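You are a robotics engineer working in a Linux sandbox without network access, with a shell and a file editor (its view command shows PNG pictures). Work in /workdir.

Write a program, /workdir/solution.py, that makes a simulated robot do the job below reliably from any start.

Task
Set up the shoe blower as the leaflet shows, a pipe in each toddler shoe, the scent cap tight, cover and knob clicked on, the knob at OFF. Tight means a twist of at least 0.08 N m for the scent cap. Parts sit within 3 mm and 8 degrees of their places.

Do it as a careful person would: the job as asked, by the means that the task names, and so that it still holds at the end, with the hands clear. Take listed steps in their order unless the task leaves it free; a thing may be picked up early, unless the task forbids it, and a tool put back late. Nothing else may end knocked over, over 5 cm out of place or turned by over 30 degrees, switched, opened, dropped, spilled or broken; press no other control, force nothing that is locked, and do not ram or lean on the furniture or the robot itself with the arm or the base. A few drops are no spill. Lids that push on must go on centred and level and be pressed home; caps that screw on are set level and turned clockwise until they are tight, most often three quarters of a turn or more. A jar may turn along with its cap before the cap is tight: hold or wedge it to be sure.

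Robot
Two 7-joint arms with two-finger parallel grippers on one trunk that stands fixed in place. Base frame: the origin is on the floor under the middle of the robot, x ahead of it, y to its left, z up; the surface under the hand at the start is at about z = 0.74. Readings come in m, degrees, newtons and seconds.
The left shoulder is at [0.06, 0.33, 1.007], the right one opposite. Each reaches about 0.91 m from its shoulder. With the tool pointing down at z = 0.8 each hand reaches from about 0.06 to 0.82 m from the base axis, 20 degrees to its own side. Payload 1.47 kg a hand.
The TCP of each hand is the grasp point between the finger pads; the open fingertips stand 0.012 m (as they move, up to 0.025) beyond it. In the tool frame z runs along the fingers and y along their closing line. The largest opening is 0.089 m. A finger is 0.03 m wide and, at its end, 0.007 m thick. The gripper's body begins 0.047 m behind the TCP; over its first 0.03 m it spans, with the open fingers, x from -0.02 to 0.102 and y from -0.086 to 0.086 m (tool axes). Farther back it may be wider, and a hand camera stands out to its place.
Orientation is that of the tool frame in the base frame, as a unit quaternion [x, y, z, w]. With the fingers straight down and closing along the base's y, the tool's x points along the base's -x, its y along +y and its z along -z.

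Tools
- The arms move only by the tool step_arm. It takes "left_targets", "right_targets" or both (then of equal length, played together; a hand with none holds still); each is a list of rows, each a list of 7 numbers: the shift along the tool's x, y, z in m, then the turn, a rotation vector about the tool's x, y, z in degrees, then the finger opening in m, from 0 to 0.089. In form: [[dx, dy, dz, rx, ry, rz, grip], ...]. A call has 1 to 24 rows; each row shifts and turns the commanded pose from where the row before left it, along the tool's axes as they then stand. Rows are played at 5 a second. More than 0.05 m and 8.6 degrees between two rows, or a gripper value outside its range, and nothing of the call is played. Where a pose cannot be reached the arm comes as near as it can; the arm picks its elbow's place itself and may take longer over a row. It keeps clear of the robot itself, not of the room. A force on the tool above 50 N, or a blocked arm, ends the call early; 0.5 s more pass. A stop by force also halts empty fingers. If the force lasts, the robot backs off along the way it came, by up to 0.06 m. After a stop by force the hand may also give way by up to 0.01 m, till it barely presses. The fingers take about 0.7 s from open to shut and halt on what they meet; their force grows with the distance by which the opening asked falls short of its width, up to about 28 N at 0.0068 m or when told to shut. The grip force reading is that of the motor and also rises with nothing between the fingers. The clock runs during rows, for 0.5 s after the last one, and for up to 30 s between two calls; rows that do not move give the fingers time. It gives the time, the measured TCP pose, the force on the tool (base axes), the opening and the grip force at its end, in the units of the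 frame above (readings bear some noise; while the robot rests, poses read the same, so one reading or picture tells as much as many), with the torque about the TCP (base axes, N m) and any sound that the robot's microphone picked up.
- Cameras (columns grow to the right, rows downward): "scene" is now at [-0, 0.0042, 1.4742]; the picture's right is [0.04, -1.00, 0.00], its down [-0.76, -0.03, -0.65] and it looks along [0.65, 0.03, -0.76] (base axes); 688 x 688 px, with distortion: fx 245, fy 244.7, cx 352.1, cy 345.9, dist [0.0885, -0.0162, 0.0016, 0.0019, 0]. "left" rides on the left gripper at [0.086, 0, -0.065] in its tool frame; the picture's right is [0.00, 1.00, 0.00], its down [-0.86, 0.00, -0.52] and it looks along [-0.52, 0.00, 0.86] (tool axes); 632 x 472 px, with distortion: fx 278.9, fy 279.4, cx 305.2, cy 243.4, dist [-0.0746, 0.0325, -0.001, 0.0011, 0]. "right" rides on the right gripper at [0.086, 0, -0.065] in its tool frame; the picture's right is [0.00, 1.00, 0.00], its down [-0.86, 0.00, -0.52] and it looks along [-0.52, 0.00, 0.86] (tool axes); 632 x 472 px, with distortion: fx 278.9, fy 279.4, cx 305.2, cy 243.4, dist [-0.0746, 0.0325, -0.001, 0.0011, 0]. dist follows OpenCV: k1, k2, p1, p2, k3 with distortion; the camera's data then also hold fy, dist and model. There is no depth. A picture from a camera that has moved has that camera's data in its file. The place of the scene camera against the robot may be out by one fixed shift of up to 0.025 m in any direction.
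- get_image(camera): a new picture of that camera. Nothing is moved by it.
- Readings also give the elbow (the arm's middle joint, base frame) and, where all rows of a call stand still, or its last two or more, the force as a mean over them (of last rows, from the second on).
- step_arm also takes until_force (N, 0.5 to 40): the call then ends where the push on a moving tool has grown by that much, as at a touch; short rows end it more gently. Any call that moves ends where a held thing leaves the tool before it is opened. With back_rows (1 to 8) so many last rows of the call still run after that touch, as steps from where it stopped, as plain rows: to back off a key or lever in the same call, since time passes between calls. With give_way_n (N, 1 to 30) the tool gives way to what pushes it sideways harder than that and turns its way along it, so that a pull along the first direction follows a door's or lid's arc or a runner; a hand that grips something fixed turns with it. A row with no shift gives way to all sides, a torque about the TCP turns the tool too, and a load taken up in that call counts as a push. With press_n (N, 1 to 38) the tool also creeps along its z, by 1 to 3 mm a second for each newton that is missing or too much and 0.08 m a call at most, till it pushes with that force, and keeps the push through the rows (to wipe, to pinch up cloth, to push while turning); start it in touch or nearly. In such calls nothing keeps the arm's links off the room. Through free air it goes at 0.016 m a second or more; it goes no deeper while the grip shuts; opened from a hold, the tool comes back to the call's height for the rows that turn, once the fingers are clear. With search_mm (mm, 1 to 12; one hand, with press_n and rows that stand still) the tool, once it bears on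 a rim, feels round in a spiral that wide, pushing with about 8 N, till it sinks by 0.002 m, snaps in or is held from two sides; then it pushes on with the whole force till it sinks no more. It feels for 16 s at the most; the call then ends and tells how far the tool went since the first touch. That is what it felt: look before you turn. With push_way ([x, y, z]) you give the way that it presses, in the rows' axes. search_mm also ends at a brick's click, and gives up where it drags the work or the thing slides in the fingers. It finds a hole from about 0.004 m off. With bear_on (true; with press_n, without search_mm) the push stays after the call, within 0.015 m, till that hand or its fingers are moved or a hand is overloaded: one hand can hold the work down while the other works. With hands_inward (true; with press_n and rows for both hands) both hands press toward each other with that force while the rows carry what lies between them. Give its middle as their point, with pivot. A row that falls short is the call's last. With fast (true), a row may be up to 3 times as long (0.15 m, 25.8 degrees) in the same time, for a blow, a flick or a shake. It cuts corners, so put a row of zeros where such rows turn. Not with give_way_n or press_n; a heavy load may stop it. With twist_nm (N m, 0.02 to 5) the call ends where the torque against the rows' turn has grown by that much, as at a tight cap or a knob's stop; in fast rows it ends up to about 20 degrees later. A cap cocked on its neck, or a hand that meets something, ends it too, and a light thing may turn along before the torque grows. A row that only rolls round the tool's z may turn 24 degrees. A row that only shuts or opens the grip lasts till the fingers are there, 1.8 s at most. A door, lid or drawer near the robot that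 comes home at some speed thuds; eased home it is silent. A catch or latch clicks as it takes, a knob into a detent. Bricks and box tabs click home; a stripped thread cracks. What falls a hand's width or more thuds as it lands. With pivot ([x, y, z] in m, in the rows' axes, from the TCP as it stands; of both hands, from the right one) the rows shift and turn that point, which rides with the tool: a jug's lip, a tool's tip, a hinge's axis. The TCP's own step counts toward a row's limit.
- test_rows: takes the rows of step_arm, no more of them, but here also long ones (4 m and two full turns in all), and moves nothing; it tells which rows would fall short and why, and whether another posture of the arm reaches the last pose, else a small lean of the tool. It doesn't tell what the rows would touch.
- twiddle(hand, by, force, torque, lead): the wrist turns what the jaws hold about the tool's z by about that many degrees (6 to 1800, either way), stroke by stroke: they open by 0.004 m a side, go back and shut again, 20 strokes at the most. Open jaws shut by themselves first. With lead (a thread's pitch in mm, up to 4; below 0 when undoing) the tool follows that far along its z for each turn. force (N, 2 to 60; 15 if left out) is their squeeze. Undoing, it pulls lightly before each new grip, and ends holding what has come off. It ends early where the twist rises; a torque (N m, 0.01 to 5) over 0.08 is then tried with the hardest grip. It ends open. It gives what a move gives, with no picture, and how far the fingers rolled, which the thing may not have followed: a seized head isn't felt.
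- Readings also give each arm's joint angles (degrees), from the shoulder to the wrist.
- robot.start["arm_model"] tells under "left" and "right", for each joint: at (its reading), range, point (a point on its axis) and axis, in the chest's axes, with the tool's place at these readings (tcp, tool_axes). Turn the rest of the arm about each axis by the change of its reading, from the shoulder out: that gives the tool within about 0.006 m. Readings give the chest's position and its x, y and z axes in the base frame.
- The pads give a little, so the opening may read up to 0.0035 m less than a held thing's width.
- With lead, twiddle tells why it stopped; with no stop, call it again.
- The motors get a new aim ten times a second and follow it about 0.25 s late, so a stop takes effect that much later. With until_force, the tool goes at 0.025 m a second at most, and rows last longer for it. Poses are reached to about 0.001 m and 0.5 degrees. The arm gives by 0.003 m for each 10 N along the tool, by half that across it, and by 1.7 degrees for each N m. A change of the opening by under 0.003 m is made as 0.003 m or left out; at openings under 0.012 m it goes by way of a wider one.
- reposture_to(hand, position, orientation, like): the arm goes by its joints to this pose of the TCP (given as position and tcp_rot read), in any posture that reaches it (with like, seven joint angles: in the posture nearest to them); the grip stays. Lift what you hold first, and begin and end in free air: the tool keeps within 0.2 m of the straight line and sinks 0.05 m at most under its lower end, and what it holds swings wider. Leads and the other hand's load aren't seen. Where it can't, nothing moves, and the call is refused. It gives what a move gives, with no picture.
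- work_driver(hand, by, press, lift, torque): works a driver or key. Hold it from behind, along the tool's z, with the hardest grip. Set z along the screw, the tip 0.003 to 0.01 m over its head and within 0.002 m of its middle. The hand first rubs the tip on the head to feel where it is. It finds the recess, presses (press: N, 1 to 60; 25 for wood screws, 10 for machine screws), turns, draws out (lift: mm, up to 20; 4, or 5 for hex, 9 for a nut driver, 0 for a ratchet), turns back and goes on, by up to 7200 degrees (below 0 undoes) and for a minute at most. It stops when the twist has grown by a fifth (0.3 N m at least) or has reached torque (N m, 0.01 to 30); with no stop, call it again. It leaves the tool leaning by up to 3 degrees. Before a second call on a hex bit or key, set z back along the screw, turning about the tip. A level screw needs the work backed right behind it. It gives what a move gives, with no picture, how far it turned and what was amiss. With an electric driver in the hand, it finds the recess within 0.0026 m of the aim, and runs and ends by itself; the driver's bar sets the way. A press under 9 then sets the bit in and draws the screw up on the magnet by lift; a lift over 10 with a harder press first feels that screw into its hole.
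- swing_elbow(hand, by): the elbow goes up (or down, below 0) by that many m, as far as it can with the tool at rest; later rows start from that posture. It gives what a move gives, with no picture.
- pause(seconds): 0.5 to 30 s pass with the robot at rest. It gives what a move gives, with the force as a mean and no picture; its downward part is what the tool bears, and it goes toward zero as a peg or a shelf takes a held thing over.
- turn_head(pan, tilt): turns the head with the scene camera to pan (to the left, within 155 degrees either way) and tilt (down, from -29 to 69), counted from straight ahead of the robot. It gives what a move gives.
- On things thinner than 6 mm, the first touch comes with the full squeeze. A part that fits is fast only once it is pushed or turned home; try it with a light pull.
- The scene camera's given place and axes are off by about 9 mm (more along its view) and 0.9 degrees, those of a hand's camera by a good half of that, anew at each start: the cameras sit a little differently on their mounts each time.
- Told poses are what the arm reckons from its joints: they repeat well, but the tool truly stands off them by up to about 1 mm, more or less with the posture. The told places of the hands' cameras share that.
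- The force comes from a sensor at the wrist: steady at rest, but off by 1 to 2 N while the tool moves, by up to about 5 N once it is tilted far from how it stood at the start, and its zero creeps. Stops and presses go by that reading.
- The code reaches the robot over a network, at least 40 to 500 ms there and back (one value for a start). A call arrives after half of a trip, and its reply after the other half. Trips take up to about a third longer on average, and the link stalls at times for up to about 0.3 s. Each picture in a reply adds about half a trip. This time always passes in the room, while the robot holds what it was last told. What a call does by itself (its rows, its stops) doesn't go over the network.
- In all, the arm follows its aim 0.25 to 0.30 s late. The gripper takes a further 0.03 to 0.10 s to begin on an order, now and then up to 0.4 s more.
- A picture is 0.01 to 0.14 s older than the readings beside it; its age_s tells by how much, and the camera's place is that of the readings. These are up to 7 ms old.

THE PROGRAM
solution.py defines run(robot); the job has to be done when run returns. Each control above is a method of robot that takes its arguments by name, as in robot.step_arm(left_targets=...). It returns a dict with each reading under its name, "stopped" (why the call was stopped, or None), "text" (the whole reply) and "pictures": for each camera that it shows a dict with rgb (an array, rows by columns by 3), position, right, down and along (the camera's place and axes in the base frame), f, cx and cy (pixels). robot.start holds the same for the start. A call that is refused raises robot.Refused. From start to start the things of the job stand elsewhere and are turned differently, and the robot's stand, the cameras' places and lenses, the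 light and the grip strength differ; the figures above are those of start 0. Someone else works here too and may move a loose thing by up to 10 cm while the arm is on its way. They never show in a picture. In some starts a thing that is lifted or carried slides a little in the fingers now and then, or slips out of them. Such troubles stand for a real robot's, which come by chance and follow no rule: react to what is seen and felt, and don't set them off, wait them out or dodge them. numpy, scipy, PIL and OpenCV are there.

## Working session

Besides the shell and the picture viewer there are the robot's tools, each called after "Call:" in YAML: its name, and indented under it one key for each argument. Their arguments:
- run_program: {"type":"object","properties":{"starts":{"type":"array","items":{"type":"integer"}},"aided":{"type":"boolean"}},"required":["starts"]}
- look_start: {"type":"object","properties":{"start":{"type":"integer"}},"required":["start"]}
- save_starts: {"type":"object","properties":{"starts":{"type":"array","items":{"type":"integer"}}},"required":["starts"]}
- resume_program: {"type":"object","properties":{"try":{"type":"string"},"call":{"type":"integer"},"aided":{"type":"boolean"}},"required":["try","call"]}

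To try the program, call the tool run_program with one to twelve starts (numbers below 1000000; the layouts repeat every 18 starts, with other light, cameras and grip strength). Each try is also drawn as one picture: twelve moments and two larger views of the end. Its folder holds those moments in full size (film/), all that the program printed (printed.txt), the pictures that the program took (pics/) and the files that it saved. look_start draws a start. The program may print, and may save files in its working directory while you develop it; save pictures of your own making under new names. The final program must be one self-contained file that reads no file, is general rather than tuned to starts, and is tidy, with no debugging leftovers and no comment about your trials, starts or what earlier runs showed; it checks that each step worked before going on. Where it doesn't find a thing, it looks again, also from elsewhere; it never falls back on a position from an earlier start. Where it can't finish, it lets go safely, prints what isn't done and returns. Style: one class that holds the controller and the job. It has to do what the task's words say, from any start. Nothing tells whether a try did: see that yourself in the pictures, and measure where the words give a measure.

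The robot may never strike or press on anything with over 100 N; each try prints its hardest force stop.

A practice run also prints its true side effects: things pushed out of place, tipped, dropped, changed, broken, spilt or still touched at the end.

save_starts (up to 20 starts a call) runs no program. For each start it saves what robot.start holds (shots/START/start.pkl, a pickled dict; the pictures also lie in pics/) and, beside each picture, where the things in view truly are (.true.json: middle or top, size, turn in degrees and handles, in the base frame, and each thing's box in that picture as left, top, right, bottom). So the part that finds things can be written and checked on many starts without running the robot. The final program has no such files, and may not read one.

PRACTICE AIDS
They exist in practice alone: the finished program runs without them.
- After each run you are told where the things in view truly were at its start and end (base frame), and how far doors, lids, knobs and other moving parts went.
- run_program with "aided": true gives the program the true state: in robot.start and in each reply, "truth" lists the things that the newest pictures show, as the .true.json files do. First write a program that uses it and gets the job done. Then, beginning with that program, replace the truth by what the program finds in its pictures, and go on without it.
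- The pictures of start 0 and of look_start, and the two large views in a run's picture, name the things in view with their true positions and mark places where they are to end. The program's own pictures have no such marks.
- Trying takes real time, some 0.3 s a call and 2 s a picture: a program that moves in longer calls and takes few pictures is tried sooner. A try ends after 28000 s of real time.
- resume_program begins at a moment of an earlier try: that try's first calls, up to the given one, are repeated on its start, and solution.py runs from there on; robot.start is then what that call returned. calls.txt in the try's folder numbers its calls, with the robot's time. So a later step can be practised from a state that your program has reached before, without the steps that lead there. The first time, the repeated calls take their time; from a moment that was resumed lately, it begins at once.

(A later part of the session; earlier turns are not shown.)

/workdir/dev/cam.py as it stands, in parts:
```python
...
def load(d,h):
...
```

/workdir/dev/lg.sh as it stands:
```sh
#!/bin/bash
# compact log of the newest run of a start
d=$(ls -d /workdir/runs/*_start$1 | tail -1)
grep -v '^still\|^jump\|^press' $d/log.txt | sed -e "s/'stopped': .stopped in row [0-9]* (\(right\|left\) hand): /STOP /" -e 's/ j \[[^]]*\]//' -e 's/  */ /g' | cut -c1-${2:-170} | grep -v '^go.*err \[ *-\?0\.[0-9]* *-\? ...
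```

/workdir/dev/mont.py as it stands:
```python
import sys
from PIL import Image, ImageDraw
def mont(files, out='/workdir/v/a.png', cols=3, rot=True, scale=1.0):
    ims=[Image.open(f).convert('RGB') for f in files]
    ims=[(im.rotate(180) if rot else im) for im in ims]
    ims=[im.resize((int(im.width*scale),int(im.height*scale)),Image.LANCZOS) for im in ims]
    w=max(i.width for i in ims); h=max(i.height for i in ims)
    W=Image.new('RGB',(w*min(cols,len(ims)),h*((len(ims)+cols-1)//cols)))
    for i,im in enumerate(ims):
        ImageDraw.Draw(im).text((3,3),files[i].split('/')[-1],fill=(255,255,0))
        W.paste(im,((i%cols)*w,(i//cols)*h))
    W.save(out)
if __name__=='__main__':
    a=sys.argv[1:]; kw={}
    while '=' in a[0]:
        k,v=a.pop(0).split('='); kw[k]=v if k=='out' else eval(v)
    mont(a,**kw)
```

```bash
cd /workdir; for s in 4 5 16; do echo == $s; dev/lg.sh $s 200; done
```

```text
== 4
 shot R00
go right t23.2 [0.7163 0.0244 0.8324] err [ 0.2 -0.1 1.9] 0.4 F [-0.1, -0.1, 0.4] w 0.0316 
 shot R01
 [0.7163, 0.0247, 0.8282] F [-0.9, -1.0, 1.9] M [0.02, 0.04, 0.02] w 0.0316 
 [0.7162, 0.024, 0.8206] F [-0.3, -1.2, 5.1] M [0.09, 0.03, 0.01] w 0.0316 
 [0.7156, 0.024, 0.8195] F [-0.5, -0.6, 8.9] M [0.14, 0.02, 0.02] w 0.0316 
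 [0.7155, 0.0239, 0.8192] F [-2.0, -0.9, 14.9] M [0.11, -0.02, 0.0] w 0.0316 
 [0.7152, 0.0235, 0.8185] F [0.7, 0.3, 18.3] M [0.27, 0.01, -0.03] w 0.0316 {'heard': 'snap'}
 [0.7149, 0.0234, 0.8184] F [1.4, 0.6, 23.8] M [0.23, -0.1, -0.01] w 0.0316 
 [0.7148, 0.0233, 0.8183] F [-0.2, -0.7, 29.3] M [0.23, -0.16, -0.01] w 0.0316 
 shot R02
 [0.7154, 0.0236, 0.8187] F [2.4, 1.4, 3.8] M [0.21, -0.07, 0.0] w 0.0316 
yaw 20.6
 [0.7148, 0.024, 0.819] F [1.3, 0.2, 4.7] M [0.36, 0.07, 0.08] w 0.0313 
yaw 15.5
 [0.7142, 0.0248, 0.8191] F [-0.4, -0.2, 5.7] M [0.13, -0.04, 0.07] w 0.0313 
yaw 10.4
 [0.714, 0.0258, 0.8191] F [-0.5, -0.6, 4.8] M [0.24, 0.02, 0.06] w 0.0313 
yaw 6.6
 [0.7138, 0.0262, 0.8191] F [-0.2, -0.7, 1.5] M [0.11, -0.07, -0.05] w 0.0308 {STOP the torque grew by the amount asked; the commanded pose is now the measured one', 'stopped in row 1 (right hand)': '
yaw 4.3
 [0.7136, 0.0267, 0.8192] F [-0.3, 0.1, 0.5] M [0.02, 0.01, -0.04] w 0.0308 {STOP the torque grew by the amount asked; the commanded pose is now the measured one', 'stopped in row 1 (right hand)': 'th
yaw 2.2
 [0.7133, 0.0271, 0.8193] F [-0.2, -0.3, 0.7] M [0.02, -0.04, -0.04] w 0.0308 {STOP the torque grew by the amount asked; the commanded pose is now the measured one', 'stopped in row 1 (right hand)': '
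yaw 0.5
 [0.7133, 0.0274, 0.8193] F [-0.4, 0.5, 0.3] M [0.03, -0.03, -0.02] w 0.0308 {STOP the torque grew by the amount asked; the commanded pose is now the measured one', 'stopped in row 1 (right hand)': 't
yaw -1.5
 [0.7133, 0.0279, 0.8193] F [-0.4, 0.1, 0.7] M [0.01, -0.03, -0.07] w 0.0308 {STOP the torque grew by the amount asked; the commanded pose is now the measured one', 'stopped in row 1 (right hand)': 't
yaw -3.0
 [0.7132, 0.0281, 0.8193] F [-0.5, -0.8, 0.4] M [0.02, -0.01, -0.03] w 0.0308 {STOP the torque grew by the amount asked; the commanded pose is now the measured one', 'stopped in row 1 (right hand)': '
yaw -5.2
 [0.7131, 0.0284, 0.8194] F [-0.9, -0.6, 0.7] M [0.04, 0.0, -0.06] w 0.0308 {STOP the torque grew by the amount asked; the commanded pose is now the measured one', 'stopped in row 1 (right hand)': 'th
 shot R03
yaw -2.5
 [0.7131, 0.028, 0.8196] F [-0.1, -0.3, 0.7] M [-0.02, -0.01, 0.04] w 0.0308 {STOP the torque grew by the amount asked; the commanded pose is now the measured one', 'stopped in row 1 (right hand)': 't
yaw -0.2
 [0.713, 0.0276, 0.8197] F [-0.7, -0.9, 0.4] M [0.03, -0.02, 0.04] w 0.0308 {STOP the torque grew by the amount asked; the commanded pose is now the measured one', 'stopped in row 1 (right hand)': 'th
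yaw 1.4
 [0.7129, 0.0272, 0.8194] F [-0.2, -0.4, 0.6] M [-0.03, -0.01, 0.01] w 0.0308 {STOP the torque grew by the amount asked; the commanded pose is now the measured one', 'stopped in row 1 (right hand)': '
yaw 3.7
 [0.7129, 0.0267, 0.8194] F [0.1, -0.9, 0.1] M [-0.01, 0.01, 0.03] w 0.0308 {STOP the torque grew by the amount asked; the commanded pose is now the measured one', 'stopped in row 1 (right hand)': 'th
yaw 5.5
 [0.7129, 0.0266, 0.8197] F [-0.7, -0.9, 0.7] M [0.01, -0.02, 0.05] w 0.0308 {STOP the torque grew by the amount asked; the commanded pose is now the measured one', 'stopped in row 1 (right hand)': 't
go right t62.8 [0.7114 0.0267 0.8769] err [ 0.6 -0.5 1. ] 0.2 F [-0.2, -0.1, 0.4] w 0.0505 
 shot R04
UNREACHABLE right [0.7223 0.0274 0.8711]
== 5
go right t15.2 [ 0.537 -0.218 0.8004] err [ 0.2 -1. 0.5] 0.2 F [-0.2, -0.3, 0.2] w 0.0435 
go right t16.7 [ 0.537 -0.218 0.7804] err [0.5 0.2 1.9] 0.3 F [-0.4, -0.4, 3.6] w 0.0441 
go right t19.9 [ 0.5379 -0.2172 0.8736] err [-0.9 -0.8 -4. ] 0.6 F [-0.3, -0.3, -0.1] w 0.0307 
 shot R00
REFUSED it found no way there; nothing moved [ 1. 48. 36. 77. -39. 45. -154.]
go right t23.3 [ 0.716 -0.0249 0.8324] err [ 3.9 -11.3 2.7] 1.4 F [-1.9, -11.6, 5.6] w 0.0304 
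 shot R01
 [0.717, -0.0367, 0.8348] F [0.2, -3.3, 2.4] M [-0.04, -0.02, -0.02] w 0.0299 
 [0.7156, -0.0383, 0.8321] F [-1.1, -1.9, 4.9] M [0.06, -0.08, 0.0] w 0.0299 
 [0.7147, -0.0399, 0.8296] F [-0.9, -2.2, 7.7] M [0.08, -0.03, 0.02] w 0.0299 
 [0.7125, -0.0416, 0.8241] F [-2.7, -2.1, 12.0] M [0.17, -0.08, 0.04] w 0.0304 
 [0.7115, -0.0423, 0.8217] F [-2.1, -1.3, 18.3] M [0.06, -0.1, -0.01] w 0.0304 
 [0.7112, -0.0422, 0.8215] F [-0.6, -0.1, 24.5] M [-0.06, -0.2, 0.0] w 0.0304 
 [0.711, -0.0423, 0.8214] F [0.1, 0.7, 28.5] M [-0.09, -0.28, -0.01] w 0.0304 
 shot R02
 [0.7079, -0.0433, 0.8212] F [1.8, 0.6, 4.2] M [0.05, -0.16, 0.05] w 0.0304 
yaw 25.1
 [0.7075, -0.0448, 0.8216] F [-3.3, -0.8, 5.0] M [-0.01, -0.07, -0.02] w 0.0304 
yaw 30.1
 [0.7097, -0.0466, 0.8213] F [-3.5, -1.2, 5.2] M [-0.03, -0.01, -0.04] w 0.0304 
yaw 35.0
 [0.7126, -0.0484, 0.8211] F [-4.0, -2.2, 5.7] M [0.05, -0.04, 0.0] w 0.0304 
yaw 40.2
 [0.7149, -0.0491, 0.821] F [-3.9, -1.8, 5.6] M [-0.02, -0.04, -0.03] w 0.0304 
yaw 45.2
 [0.7174, -0.0501, 0.821] F [-3.9, -2.0, 6.4] M [0.05, 0.09, 0.06] w 0.0304 
yaw 50.1
 [0.7197, -0.0505, 0.8208] F [-2.0, -1.1, 5.7] M [0.0, 0.07, 0.0] w 0.0304 
yaw 55.2
 [0.7221, -0.0517, 0.821] F [-3.6, -2.4, 5.9] M [0.01, -0.06, -0.03] w 0.0304 
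yaw 60.1
 [0.725, -0.052, 0.8207] F [-3.0, -2.8, 6.0] M [0.1, 0.04, 0.03] w 0.0304 
yaw 65.0
 [0.7279, -0.0513, 0.8208] F [-1.5, -2.2, 6.1] M [0.13, 0.06, 0.03] w 0.0304 
yaw 70.1
 [0.7304, -0.0513, 0.8207] F [-2.4, -2.8, 6.1] M [0.05, 0.02, 0.03] w 0.0304 
 shot R03
yaw 65.2
 [0.7296, -0.051, 0.8207] F [2.8, -0.2, 3.9] M [0.09, -0.01, 0.0] w 0.0304 
yaw 60.3
 [0.7276, -0.0519, 0.8208] F [2.0, -1.2, 4.7] M [0.08, -0.1, -0.01] w 0.0304 
yaw 55.2
 [0.7246, -0.0519, 0.8211] F [2.6, -1.2, 3.9] M [0.13, -0.1, -0.04] w 0.0304 
yaw 50.1
 [0.7226, -0.0526, 0.8209] F [2.3, -1.5, 4.8] M [0.09, -0.09, -0.02] w 0.0304 
yaw 45.0
 [0.7195, -0.0525, 0.8209] F [1.5, -2.1, 5.0] M [0.11, -0.08, -0.02] w 0.0304 
yaw 40.2
 [0.7169, -0.0521, 0.8208] F [2.2, -1.8, 5.0] M [0.08, -0.13, -0.05] w 0.0304 
go right t59.4 [ 0.7169 -0.0521 0.8809] err [-2. 1.4 -4.1] 0.4 F [-0.2, 0.0, 0.1] w 0.0505 
 shot R04
UNREACHABLE right [ 0.7223 -0.0226 0.8711]
== 16
 [0.6583, -0.082, 0.8571] F [-0.6, -0.7, 3.1] M [-0.01, 0.02, 0.0] w 0.0296 
 [0.6561, -0.0846, 0.8371] F [0.2, 0.0, 0.6] M [0.02, 0.02, 0.01] w 0.0292 {STOP it sank and bears again, or is held from two sides; the commanded pose is now the measured one', 'the right tool went s
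time_s: 26.4
left_position: [0.4, 0.4199, 1.0199]
left_tcp_rot: [0.383, 0.924, 0.0, 0.002]
left_wrist_force: [0.0, -0.2, -0.4]
left_mean force: [-0.06, 0.06, -0.25]
left_torque: [0.02, 0.0, 0.0]
left_gripper_width: 0.0888
left_gripper_force: 0.1
left_joint angles: [-153.5, 30.7, 146.4, 131.6, -17.0, 75.2, 136.1]
left_elbow: [-0.0271, 0.4061, 1.2811]
right_position: [0.6561, -0.0846, 0.8371]
right_tcp_rot: [-0.174, 0.975, 0.027, 0.134]
right_wrist_force: [0.2, 0.0, 0.6]
right_mean force: [-0.93, -0.65, 6.03]
right_torque: [0.02, 0.02, 0.01]
right_gripper_width: 0.0292
right_gripper_force: 28.2

 [0.656, -0.0845, 0.8371] F [0.3, 0.3, 4.3] M [-0.01, -0.03, 0.01] w 0.0292 
 [0.6555, -0.0847, 0.8369] F [-0.3, -0.4, 0.8] M [0.0, 0.0, 0.0] w 0.0292 
go right t32.3 [ 0.6555 -0.0847 0.8969] err [-0.1 -0.2 1. ] 0.0 F [-0.1, -0.1, 0.4] w 0.0504 
 shot R00
 T riser tube [0.662, -0.082, 0.81] -81.0 0 [0.785, 0.835]
 T riser tube [0.595, -0.326, 0.773] -30.0 0 [0.748, 0.798]
go left t53.5 [0.5924 0.4388 0.8884] err [-0.4 0.5 -1.3] 0.1 F [0.2, 0.2, -1.5] w 0.0432 
 shot L01
 T blue toddler shoe [0.591, 0.419, 0.876] -92.0 0 [0.846, 0.907]
 T blue toddler shoe [0.798, 0.417, 0.778] 77.0 0 [0.748, 0.808]
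go left t58.6 [ 0.559 -0.082 0.7909] err [1. 0.1 1.1] 0.2 F [-0.3, 0.1, -1.2] w 0.0428 
 shot L02
 T blue toddler shoe [0.535, -0.082, 0.784] -180.0 2 [0.752, 0.816]
 T blue toddler shoe [0.798, 0.417, 0.778] 77.0 0 [0.748, 0.808]
go left t61.7 [ 0.559 -0.082 0.7829] err [0.6 0.2 2.4] 0.4 F [0.3, 0.0, -0.1] w 0.0428 {STOP the force on the tool changed by as much as was asked; the commanded pose now lies on the row's line, as fa
 shot L03
 T blue toddler shoe [0.535, -0.082, 0.776] -180.0 0 [0.746, 0.806]
 T blue toddler shoe [0.798, 0.417, 0.778] 77.0 0 [0.748, 0.808]
go right t82.8 [ 0.7175 -0.205 0.8339] err [-0.1 -0.4 -1.5] 0.4 F [0.1, 0.3, 0.2] w 0.0404 
 shot R04
 T air pipe [0.709, -0.205, 0.868] -89.0 2 [0.827, 0.91]
go right t89.5 [ 0.6295 -0.082 0.9004] err [-0.2 1.8 -0. ] 0.4 F [0.1, -0.6, -0.6] w 0.0208 
 shot R05
 T air pipe [0.621, -0.08, 0.857] -90.0 2 [0.815, 0.898]
 [0.6297, -0.0811, 0.8918] F [0.0, -0.1, 0.1] M [0.01, 0.01, 0.0] w 0.0208 
 [0.6301, -0.0812, 0.874] F [-0.4, -0.8, 0.9] M [0.01, -0.03, -0.02] w 0.0208 
 shot R06
 T riser tube [0.662, -0.081, 0.81] -82.0 2 [0.785, 0.836]
 T air pipe [0.622, -0.08, 0.83] -90.0 2 [0.788, 0.871]
 T riser tube [0.595, -0.326, 0.773] -30.0 0 [0.748, 0.798]
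 [0.6301, -0.0811, 0.8739] F [-0.2, -0.8, 0.5] M [0.03, -0.01, -0.01] w 0.0208 
 shot R07
 T riser tube [0.661, -0.082, 0.811] -83.0 4 [0.785, 0.837]
 T air pipe [0.619, -0.081, 0.824] -90.0 9 [0.775, 0.874]
 T riser tube [0.595, -0.326, 0.773] -30.0 0 [0.748, 0.798]
 T blue toddler shoe [0.535, -0.082, 0.776] -180.0 0 [0.746, 0.806]
 T blue toddler shoe [0.798, 0.417, 0.778] 77.0 0 [0.748, 0.808]
 shot R08
 shot R09
 T riser tube [0.661, -0.082, 0.811] -83.0 4 [0.785, 0.837]
 T air pipe [0.619, -0.081, 0.824] -90.0 9 [0.775, 0.874]
 T riser tube [0.595, -0.326, 0.773] -30.0 0 [0.748, 0.798]
 T blue toddler shoe [0.535, -0.082, 0.776] -180.0 0 [0.746, 0.806]
 T blue toddler shoe [0.798, 0.417, 0.778] 77.0 0 [0.748, 0.808]
```

```bash
cd /workdir; grep -n "STOP\|stopped" runs/012_start4/log.txt | head -3 | cut -c1-900; grep -n "sank" runs/012_start16/log.txt | cut -c1-1200; python3 dev/mont.py runs/012_start4/R01.png runs/012_start4/R02.png runs/012_start4/R03.png runs/012_start4/R04.png runs/012_start16/R07.png runs/012_start16/R08.png
```

```text
37:    [0.7138, 0.0262, 0.8191] F [-0.2, -0.7, 1.5] M [0.11, -0.07, -0.05] w 0.0308 {'stopped': 'stopped in row 1 (right hand): the torque grew by the amount asked; the commanded pose is now the measured one', 'stopped in row 1 (right hand)': 'the torque grew by the amount asked; the commanded pose is now the measured one'}
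39:    [0.7136, 0.0267, 0.8192] F [-0.3, 0.1, 0.5] M [0.02, 0.01, -0.04] w 0.0308 {'stopped': 'stopped in row 1 (right hand): the torque grew by the amount asked; the commanded pose is now the measured one', 'stopped in row 1 (right hand)': 'the torque grew by the amount asked; the commanded pose is now the measured one'}
41:    [0.7133, 0.0271, 0.8193] F [-0.2, -0.3, 0.7] M [0.02, -0.04, -0.04] w 0.0308 {'stopped': 'stopped in row 1 (right hand): the torque grew by the amount asked; the commanded pose is now the measured one', 'stopped in row 1 (right hand)': 'the torque grew by the amount asked; the commanded pose is now the measured one'}
14:    [0.6561, -0.0846, 0.8371] F [0.2, 0.0, 0.6] M [0.02, 0.02, 0.01] w 0.0292 {'stopped': 'stopped in row 6 (right hand): it sank and bears again, or is held from two sides; the commanded pose is now the measured one', 'the right tool went since the first touch': [-0.0023, -0.0027, -0.02], 'stopped in row 6 (right hand)': 'it sank and bears again, or is held from two sides; the commanded pose is now the measured one'}
```

View /workdir/v/a.png

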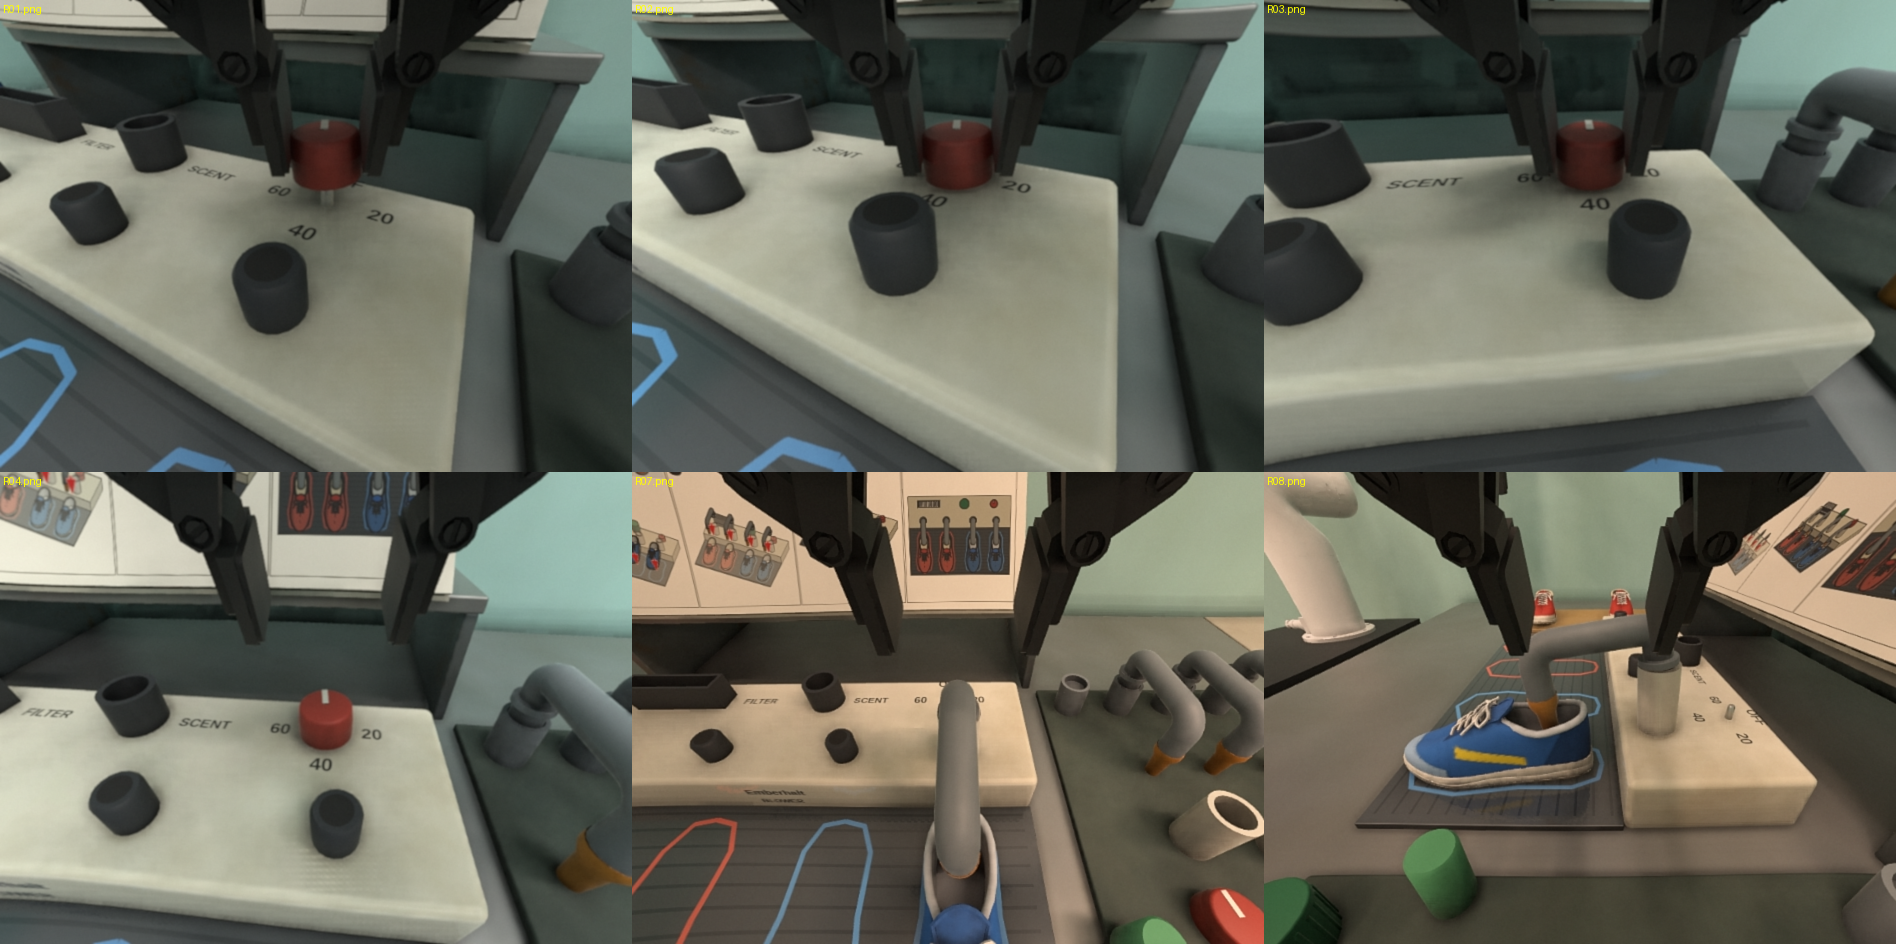

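```bash
cd /workdir
for s in 16 7; do echo == $s; dev/lg.sh $s 130 >/dev/null; d=runs/011_start$s; grep -v '^still\|^jump\|^press\|shot\|^go' $d/log.txt | sed -e "s/'stopped': .stopped in row [0-9]* (\(right\|left\) hand): /STOP /" -e 's/  */ /g' | cut -c1-125 | grep -v ' T .*0.748' | head -62; done
```

```text
== 16
 [0.7148, 0.0431, 0.8576] F [-0.1, -0.1, 0.5] M [0.02, 0.02, 0.01] w 0.024 
 [0.7147, 0.0432, 0.8571] F [-0.3, -0.4, 5.3] M [0.06, 0.01, 0.03] w 0.024 
 [0.7149, 0.0435, 0.8542] F [-2.9, -1.8, 10.0] M [0.03, 0.06, 0.01] w 0.024 
 [0.714, 0.0434, 0.8509] F [-0.5, -1.2, 12.9] M [0.15, -0.12, 0.08] w 0.024 
 [0.7135, 0.0434, 0.8434] F [0.3, 0.4, 14.3] M [0.11, -0.12, 0.02] w 0.024 
 [0.7137, 0.0434, 0.8383] F [-0.1, -1.1, 22.7] M [0.16, -0.09, 0.02] w 0.024 
 [0.7136, 0.0431, 0.8381] F [0.8, -0.2, 28.9] M [0.24, 0.05, 0.04] w 0.024 
 [0.7135, 0.0429, 0.8381] F [-2.7, -1.9, 2.2] M [0.08, 0.09, 0.03] w 0.024 {STOP the arm was blocked (hand on something outsi
 [0.7135, 0.0429, 0.8381] F [0.2, -0.5, 0.6] M [0.09, 0.11, 0.03] w 0.024 
 T scent cartridge [0.724, 0.048, 0.808] -62.0 3 [0.787, 0.83]
 [0.7139, 0.0442, 0.8405] F [-0.2, -0.3, 0.5] M [0.03, 0.02, 0.01] w 0.0396 
 [0.7136, 0.0437, 0.8393] F [0.1, -0.1, 5.3] M [0.01, 0.15, 0.01] w 0.0396 
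 [0.7136, 0.0437, 0.8393] F [-0.3, -0.8, 9.2] M [-0.04, 0.14, 0.01] w 0.0396 
 T scent cap [0.724, 0.048, 0.822] -69.0 0 [0.807, 0.837]
 [0.7136, 0.0436, 0.8394] F [0.3, 0.1, 4.1] M [0.05, -0.02, 0.0] w 0.0396 
turned -40.05723793848318
 [0.7129, 0.0514, 0.8393] F [0.9, -1.0, 4.2] M [0.01, -0.04, 0.03] w 0.0396 
 T scent cap [0.724, 0.048, 0.822] -109.0 0 [0.807, 0.837]
turned -40.24586564035508
 [0.7143, 0.0513, 0.8394] F [-4.4, -1.5, 4.4] M [0.0, 0.14, 0.0] w 0.0396 
turned -40.084692852244075
 [0.7134, 0.0514, 0.8396] F [-4.9, -0.3, 3.8] M [0.02, 0.1, -0.02] w 0.0396 
turned -39.82784581047588
 [0.714, 0.0512, 0.8388] F [-0.6, 2.4, 4.7] M [0.01, 0.12, 0.06] w 0.0396 
 T scent cap [0.724, 0.048, 0.82] 131.0 0 [0.805, 0.835]
turned -40.152582949496264
 [0.7144, 0.0511, 0.8392] F [-1.0, -0.1, 4.3] M [0.04, 0.13, 0.04] w 0.0396 
turned -40.36800154754201
 [0.7135, 0.0514, 0.839] F [-3.2, -1.4, 4.7] M [0.02, 0.16, -0.01] w 0.0396 
turned -39.93197923399748
 [0.7138, 0.0512, 0.8388] F [-1.6, 0.4, 3.5] M [0.06, 0.08, 0.0] w 0.0396 
 T scent cap [0.724, 0.048, 0.819] 10.0 0 [0.804, 0.834]
turned -40.06661227678035
 [0.7142, 0.0512, 0.8383] F [-3.4, -1.4, 5.1] M [0.02, 0.15, 0.01] w 0.0396 
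turned -40.1894383784022
 [0.7141, 0.0514, 0.8372] F [-3.1, 0.6, 4.3] M [-0.01, 0.11, 0.02] w 0.0396 
turned -40.0268862459892
 [0.7143, 0.051, 0.8377] F [-2.3, 0.8, 5.2] M [-0.21, 0.15, 0.06] w 0.0396 
 T scent cap [0.724, 0.048, 0.818] -111.0 0 [0.802, 0.833]
turned -39.92703526920138
 [0.7137, 0.0511, 0.8376] F [-4.2, -2.8, 4.5] M [0.1, 0.11, 0.04] w 0.0396 
turned -40.10993259136097
 [0.7141, 0.0513, 0.8372] F [-4.9, -1.0, 4.5] M [0.03, 0.14, 0.03] w 0.0396 
turned -39.62626511965766
 [0.714, 0.0513, 0.8367] F [-1.5, 0.2, 3.7] M [-0.03, 0.13, 0.13] w 0.0396 
 T scent cap [0.724, 0.048, 0.816] 129.0 0 [0.801, 0.831]
turned -18.379634066044247
 [0.7147, 0.0476, 0.8371] F [2.8, 2.5, 0.4] M [0.11, 0.02, -0.07] w 0.0396 {STOP the torque grew by the amount asked; the com
 T scent cap [0.724, 0.048, 0.816] 115.0 0 [0.801, 0.831]
 T scent cartridge [0.725, 0.048, 0.807] -65.0 0 [0.786, 0.828]
 T scent cap [0.724, 0.048, 0.816] 115.0 0 [0.801, 0.831]
== 7
 [0.7246, 0.2417, 0.8642] F [-0.1, -0.2, -0.1] M [-0.01, -0.02, 0.0] w 0.014 
 [0.7248, 0.2416, 0.8597] F [-1.4, 0.1, 5.5] M [0.03, 0.06, 0.0] w 0.014 
 [0.7249, 0.2411, 0.8556] F [-2.1, 0.2, 8.1] M [0.08, 0.06, 0.08] w 0.014 
 [0.7245, 0.2413, 0.8423] F [-0.3, -0.2, 6.8] M [-0.02, 0.04, 0.04] w 0.014 
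 [0.7243, 0.2416, 0.8402] F [-2.4, 0.6, 18.5] M [0.15, 0.06, 0.0] w 0.014 
 [0.7242, 0.2416, 0.8402] F [-1.2, 0.2, 25.0] M [0.2, 0.11, -0.02] w 0.014 
 [0.7241, 0.2416, 0.8401] F [0.2, 0.5, 29.2] M [0.22, 0.18, -0.01] w 0.014 
 [0.724, 0.2417, 0.8399] F [1.2, -0.1, 34.2] M [0.16, 0.13, -0.05] w 0.014 
 T air filter [0.724, 0.244, 0.807] -90.0 0 [0.785, 0.83]
 [0.7226, 0.2417, 0.8401] F [0.4, 0.0, 4.0] M [0.06, -0.09, 0.03] w 0.014 
 T air filter [0.723, 0.244, 0.808] -90.0 1 [0.785, 0.83]
 [0.7244, 0.2435, 0.8648] F [0.0, 0.0, 0.1] M [0.0, 0.0, 0.0] w 0.028 
 [0.7238, 0.2432, 0.8465] F [-0.2, 0.1, 0.3] M [-0.01, -0.03, 0.0] w 0.028 
 [0.7244, 0.2436, 0.8443] F [-0.9, 0.9, 8.9] M [-0.01, 0.05, 0.0] w 0.028 
 [0.7238, 0.2438, 0.8432] F [-0.5, 0.2, 13.6] M [0.06, 0.26, 0.0] w 0.028 {'heard': 'snap'}
 [0.7237, 0.2437, 0.8431] F [-1.3, 0.4, 19.5] M [-0.11, 0.1, 0.0] w 0.028 
 [0.7236, 0.2438, 0.8431] F [0.8, 0.2, 24.1] M [0.01, 0.07, -0.04] w 0.028 
 [0.7236, 0.2438, 0.843] F [0.0, 0.0, 30.4] M [-0.02, 0.2, -0.02] w 0.028 
 [0.7235, 0.2438, 0.8429] F [1.1, 0.2, 34.4] M [0.08, 0.16, -0.04] w 0.028 
 T air filter [0.723, 0.244, 0.808] -90.0 1 [0.785, 0.83]
 T filter cover [0.724, 0.243, 0.819] -90.0 0 [0.805, 0.834]
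 [0.7235, 0.2437, 0.8429] F [1.1, -0.6, 4.5] M [0.09, 0.09, -0.02] w 0.028 
 T air filter [0.723, 0.244, 0.808] -90.0 1 [0.785, 0.83]
 T filter cover [0.724, 0.243, 0.819] -90.0 0 [0.805, 0.834]
```

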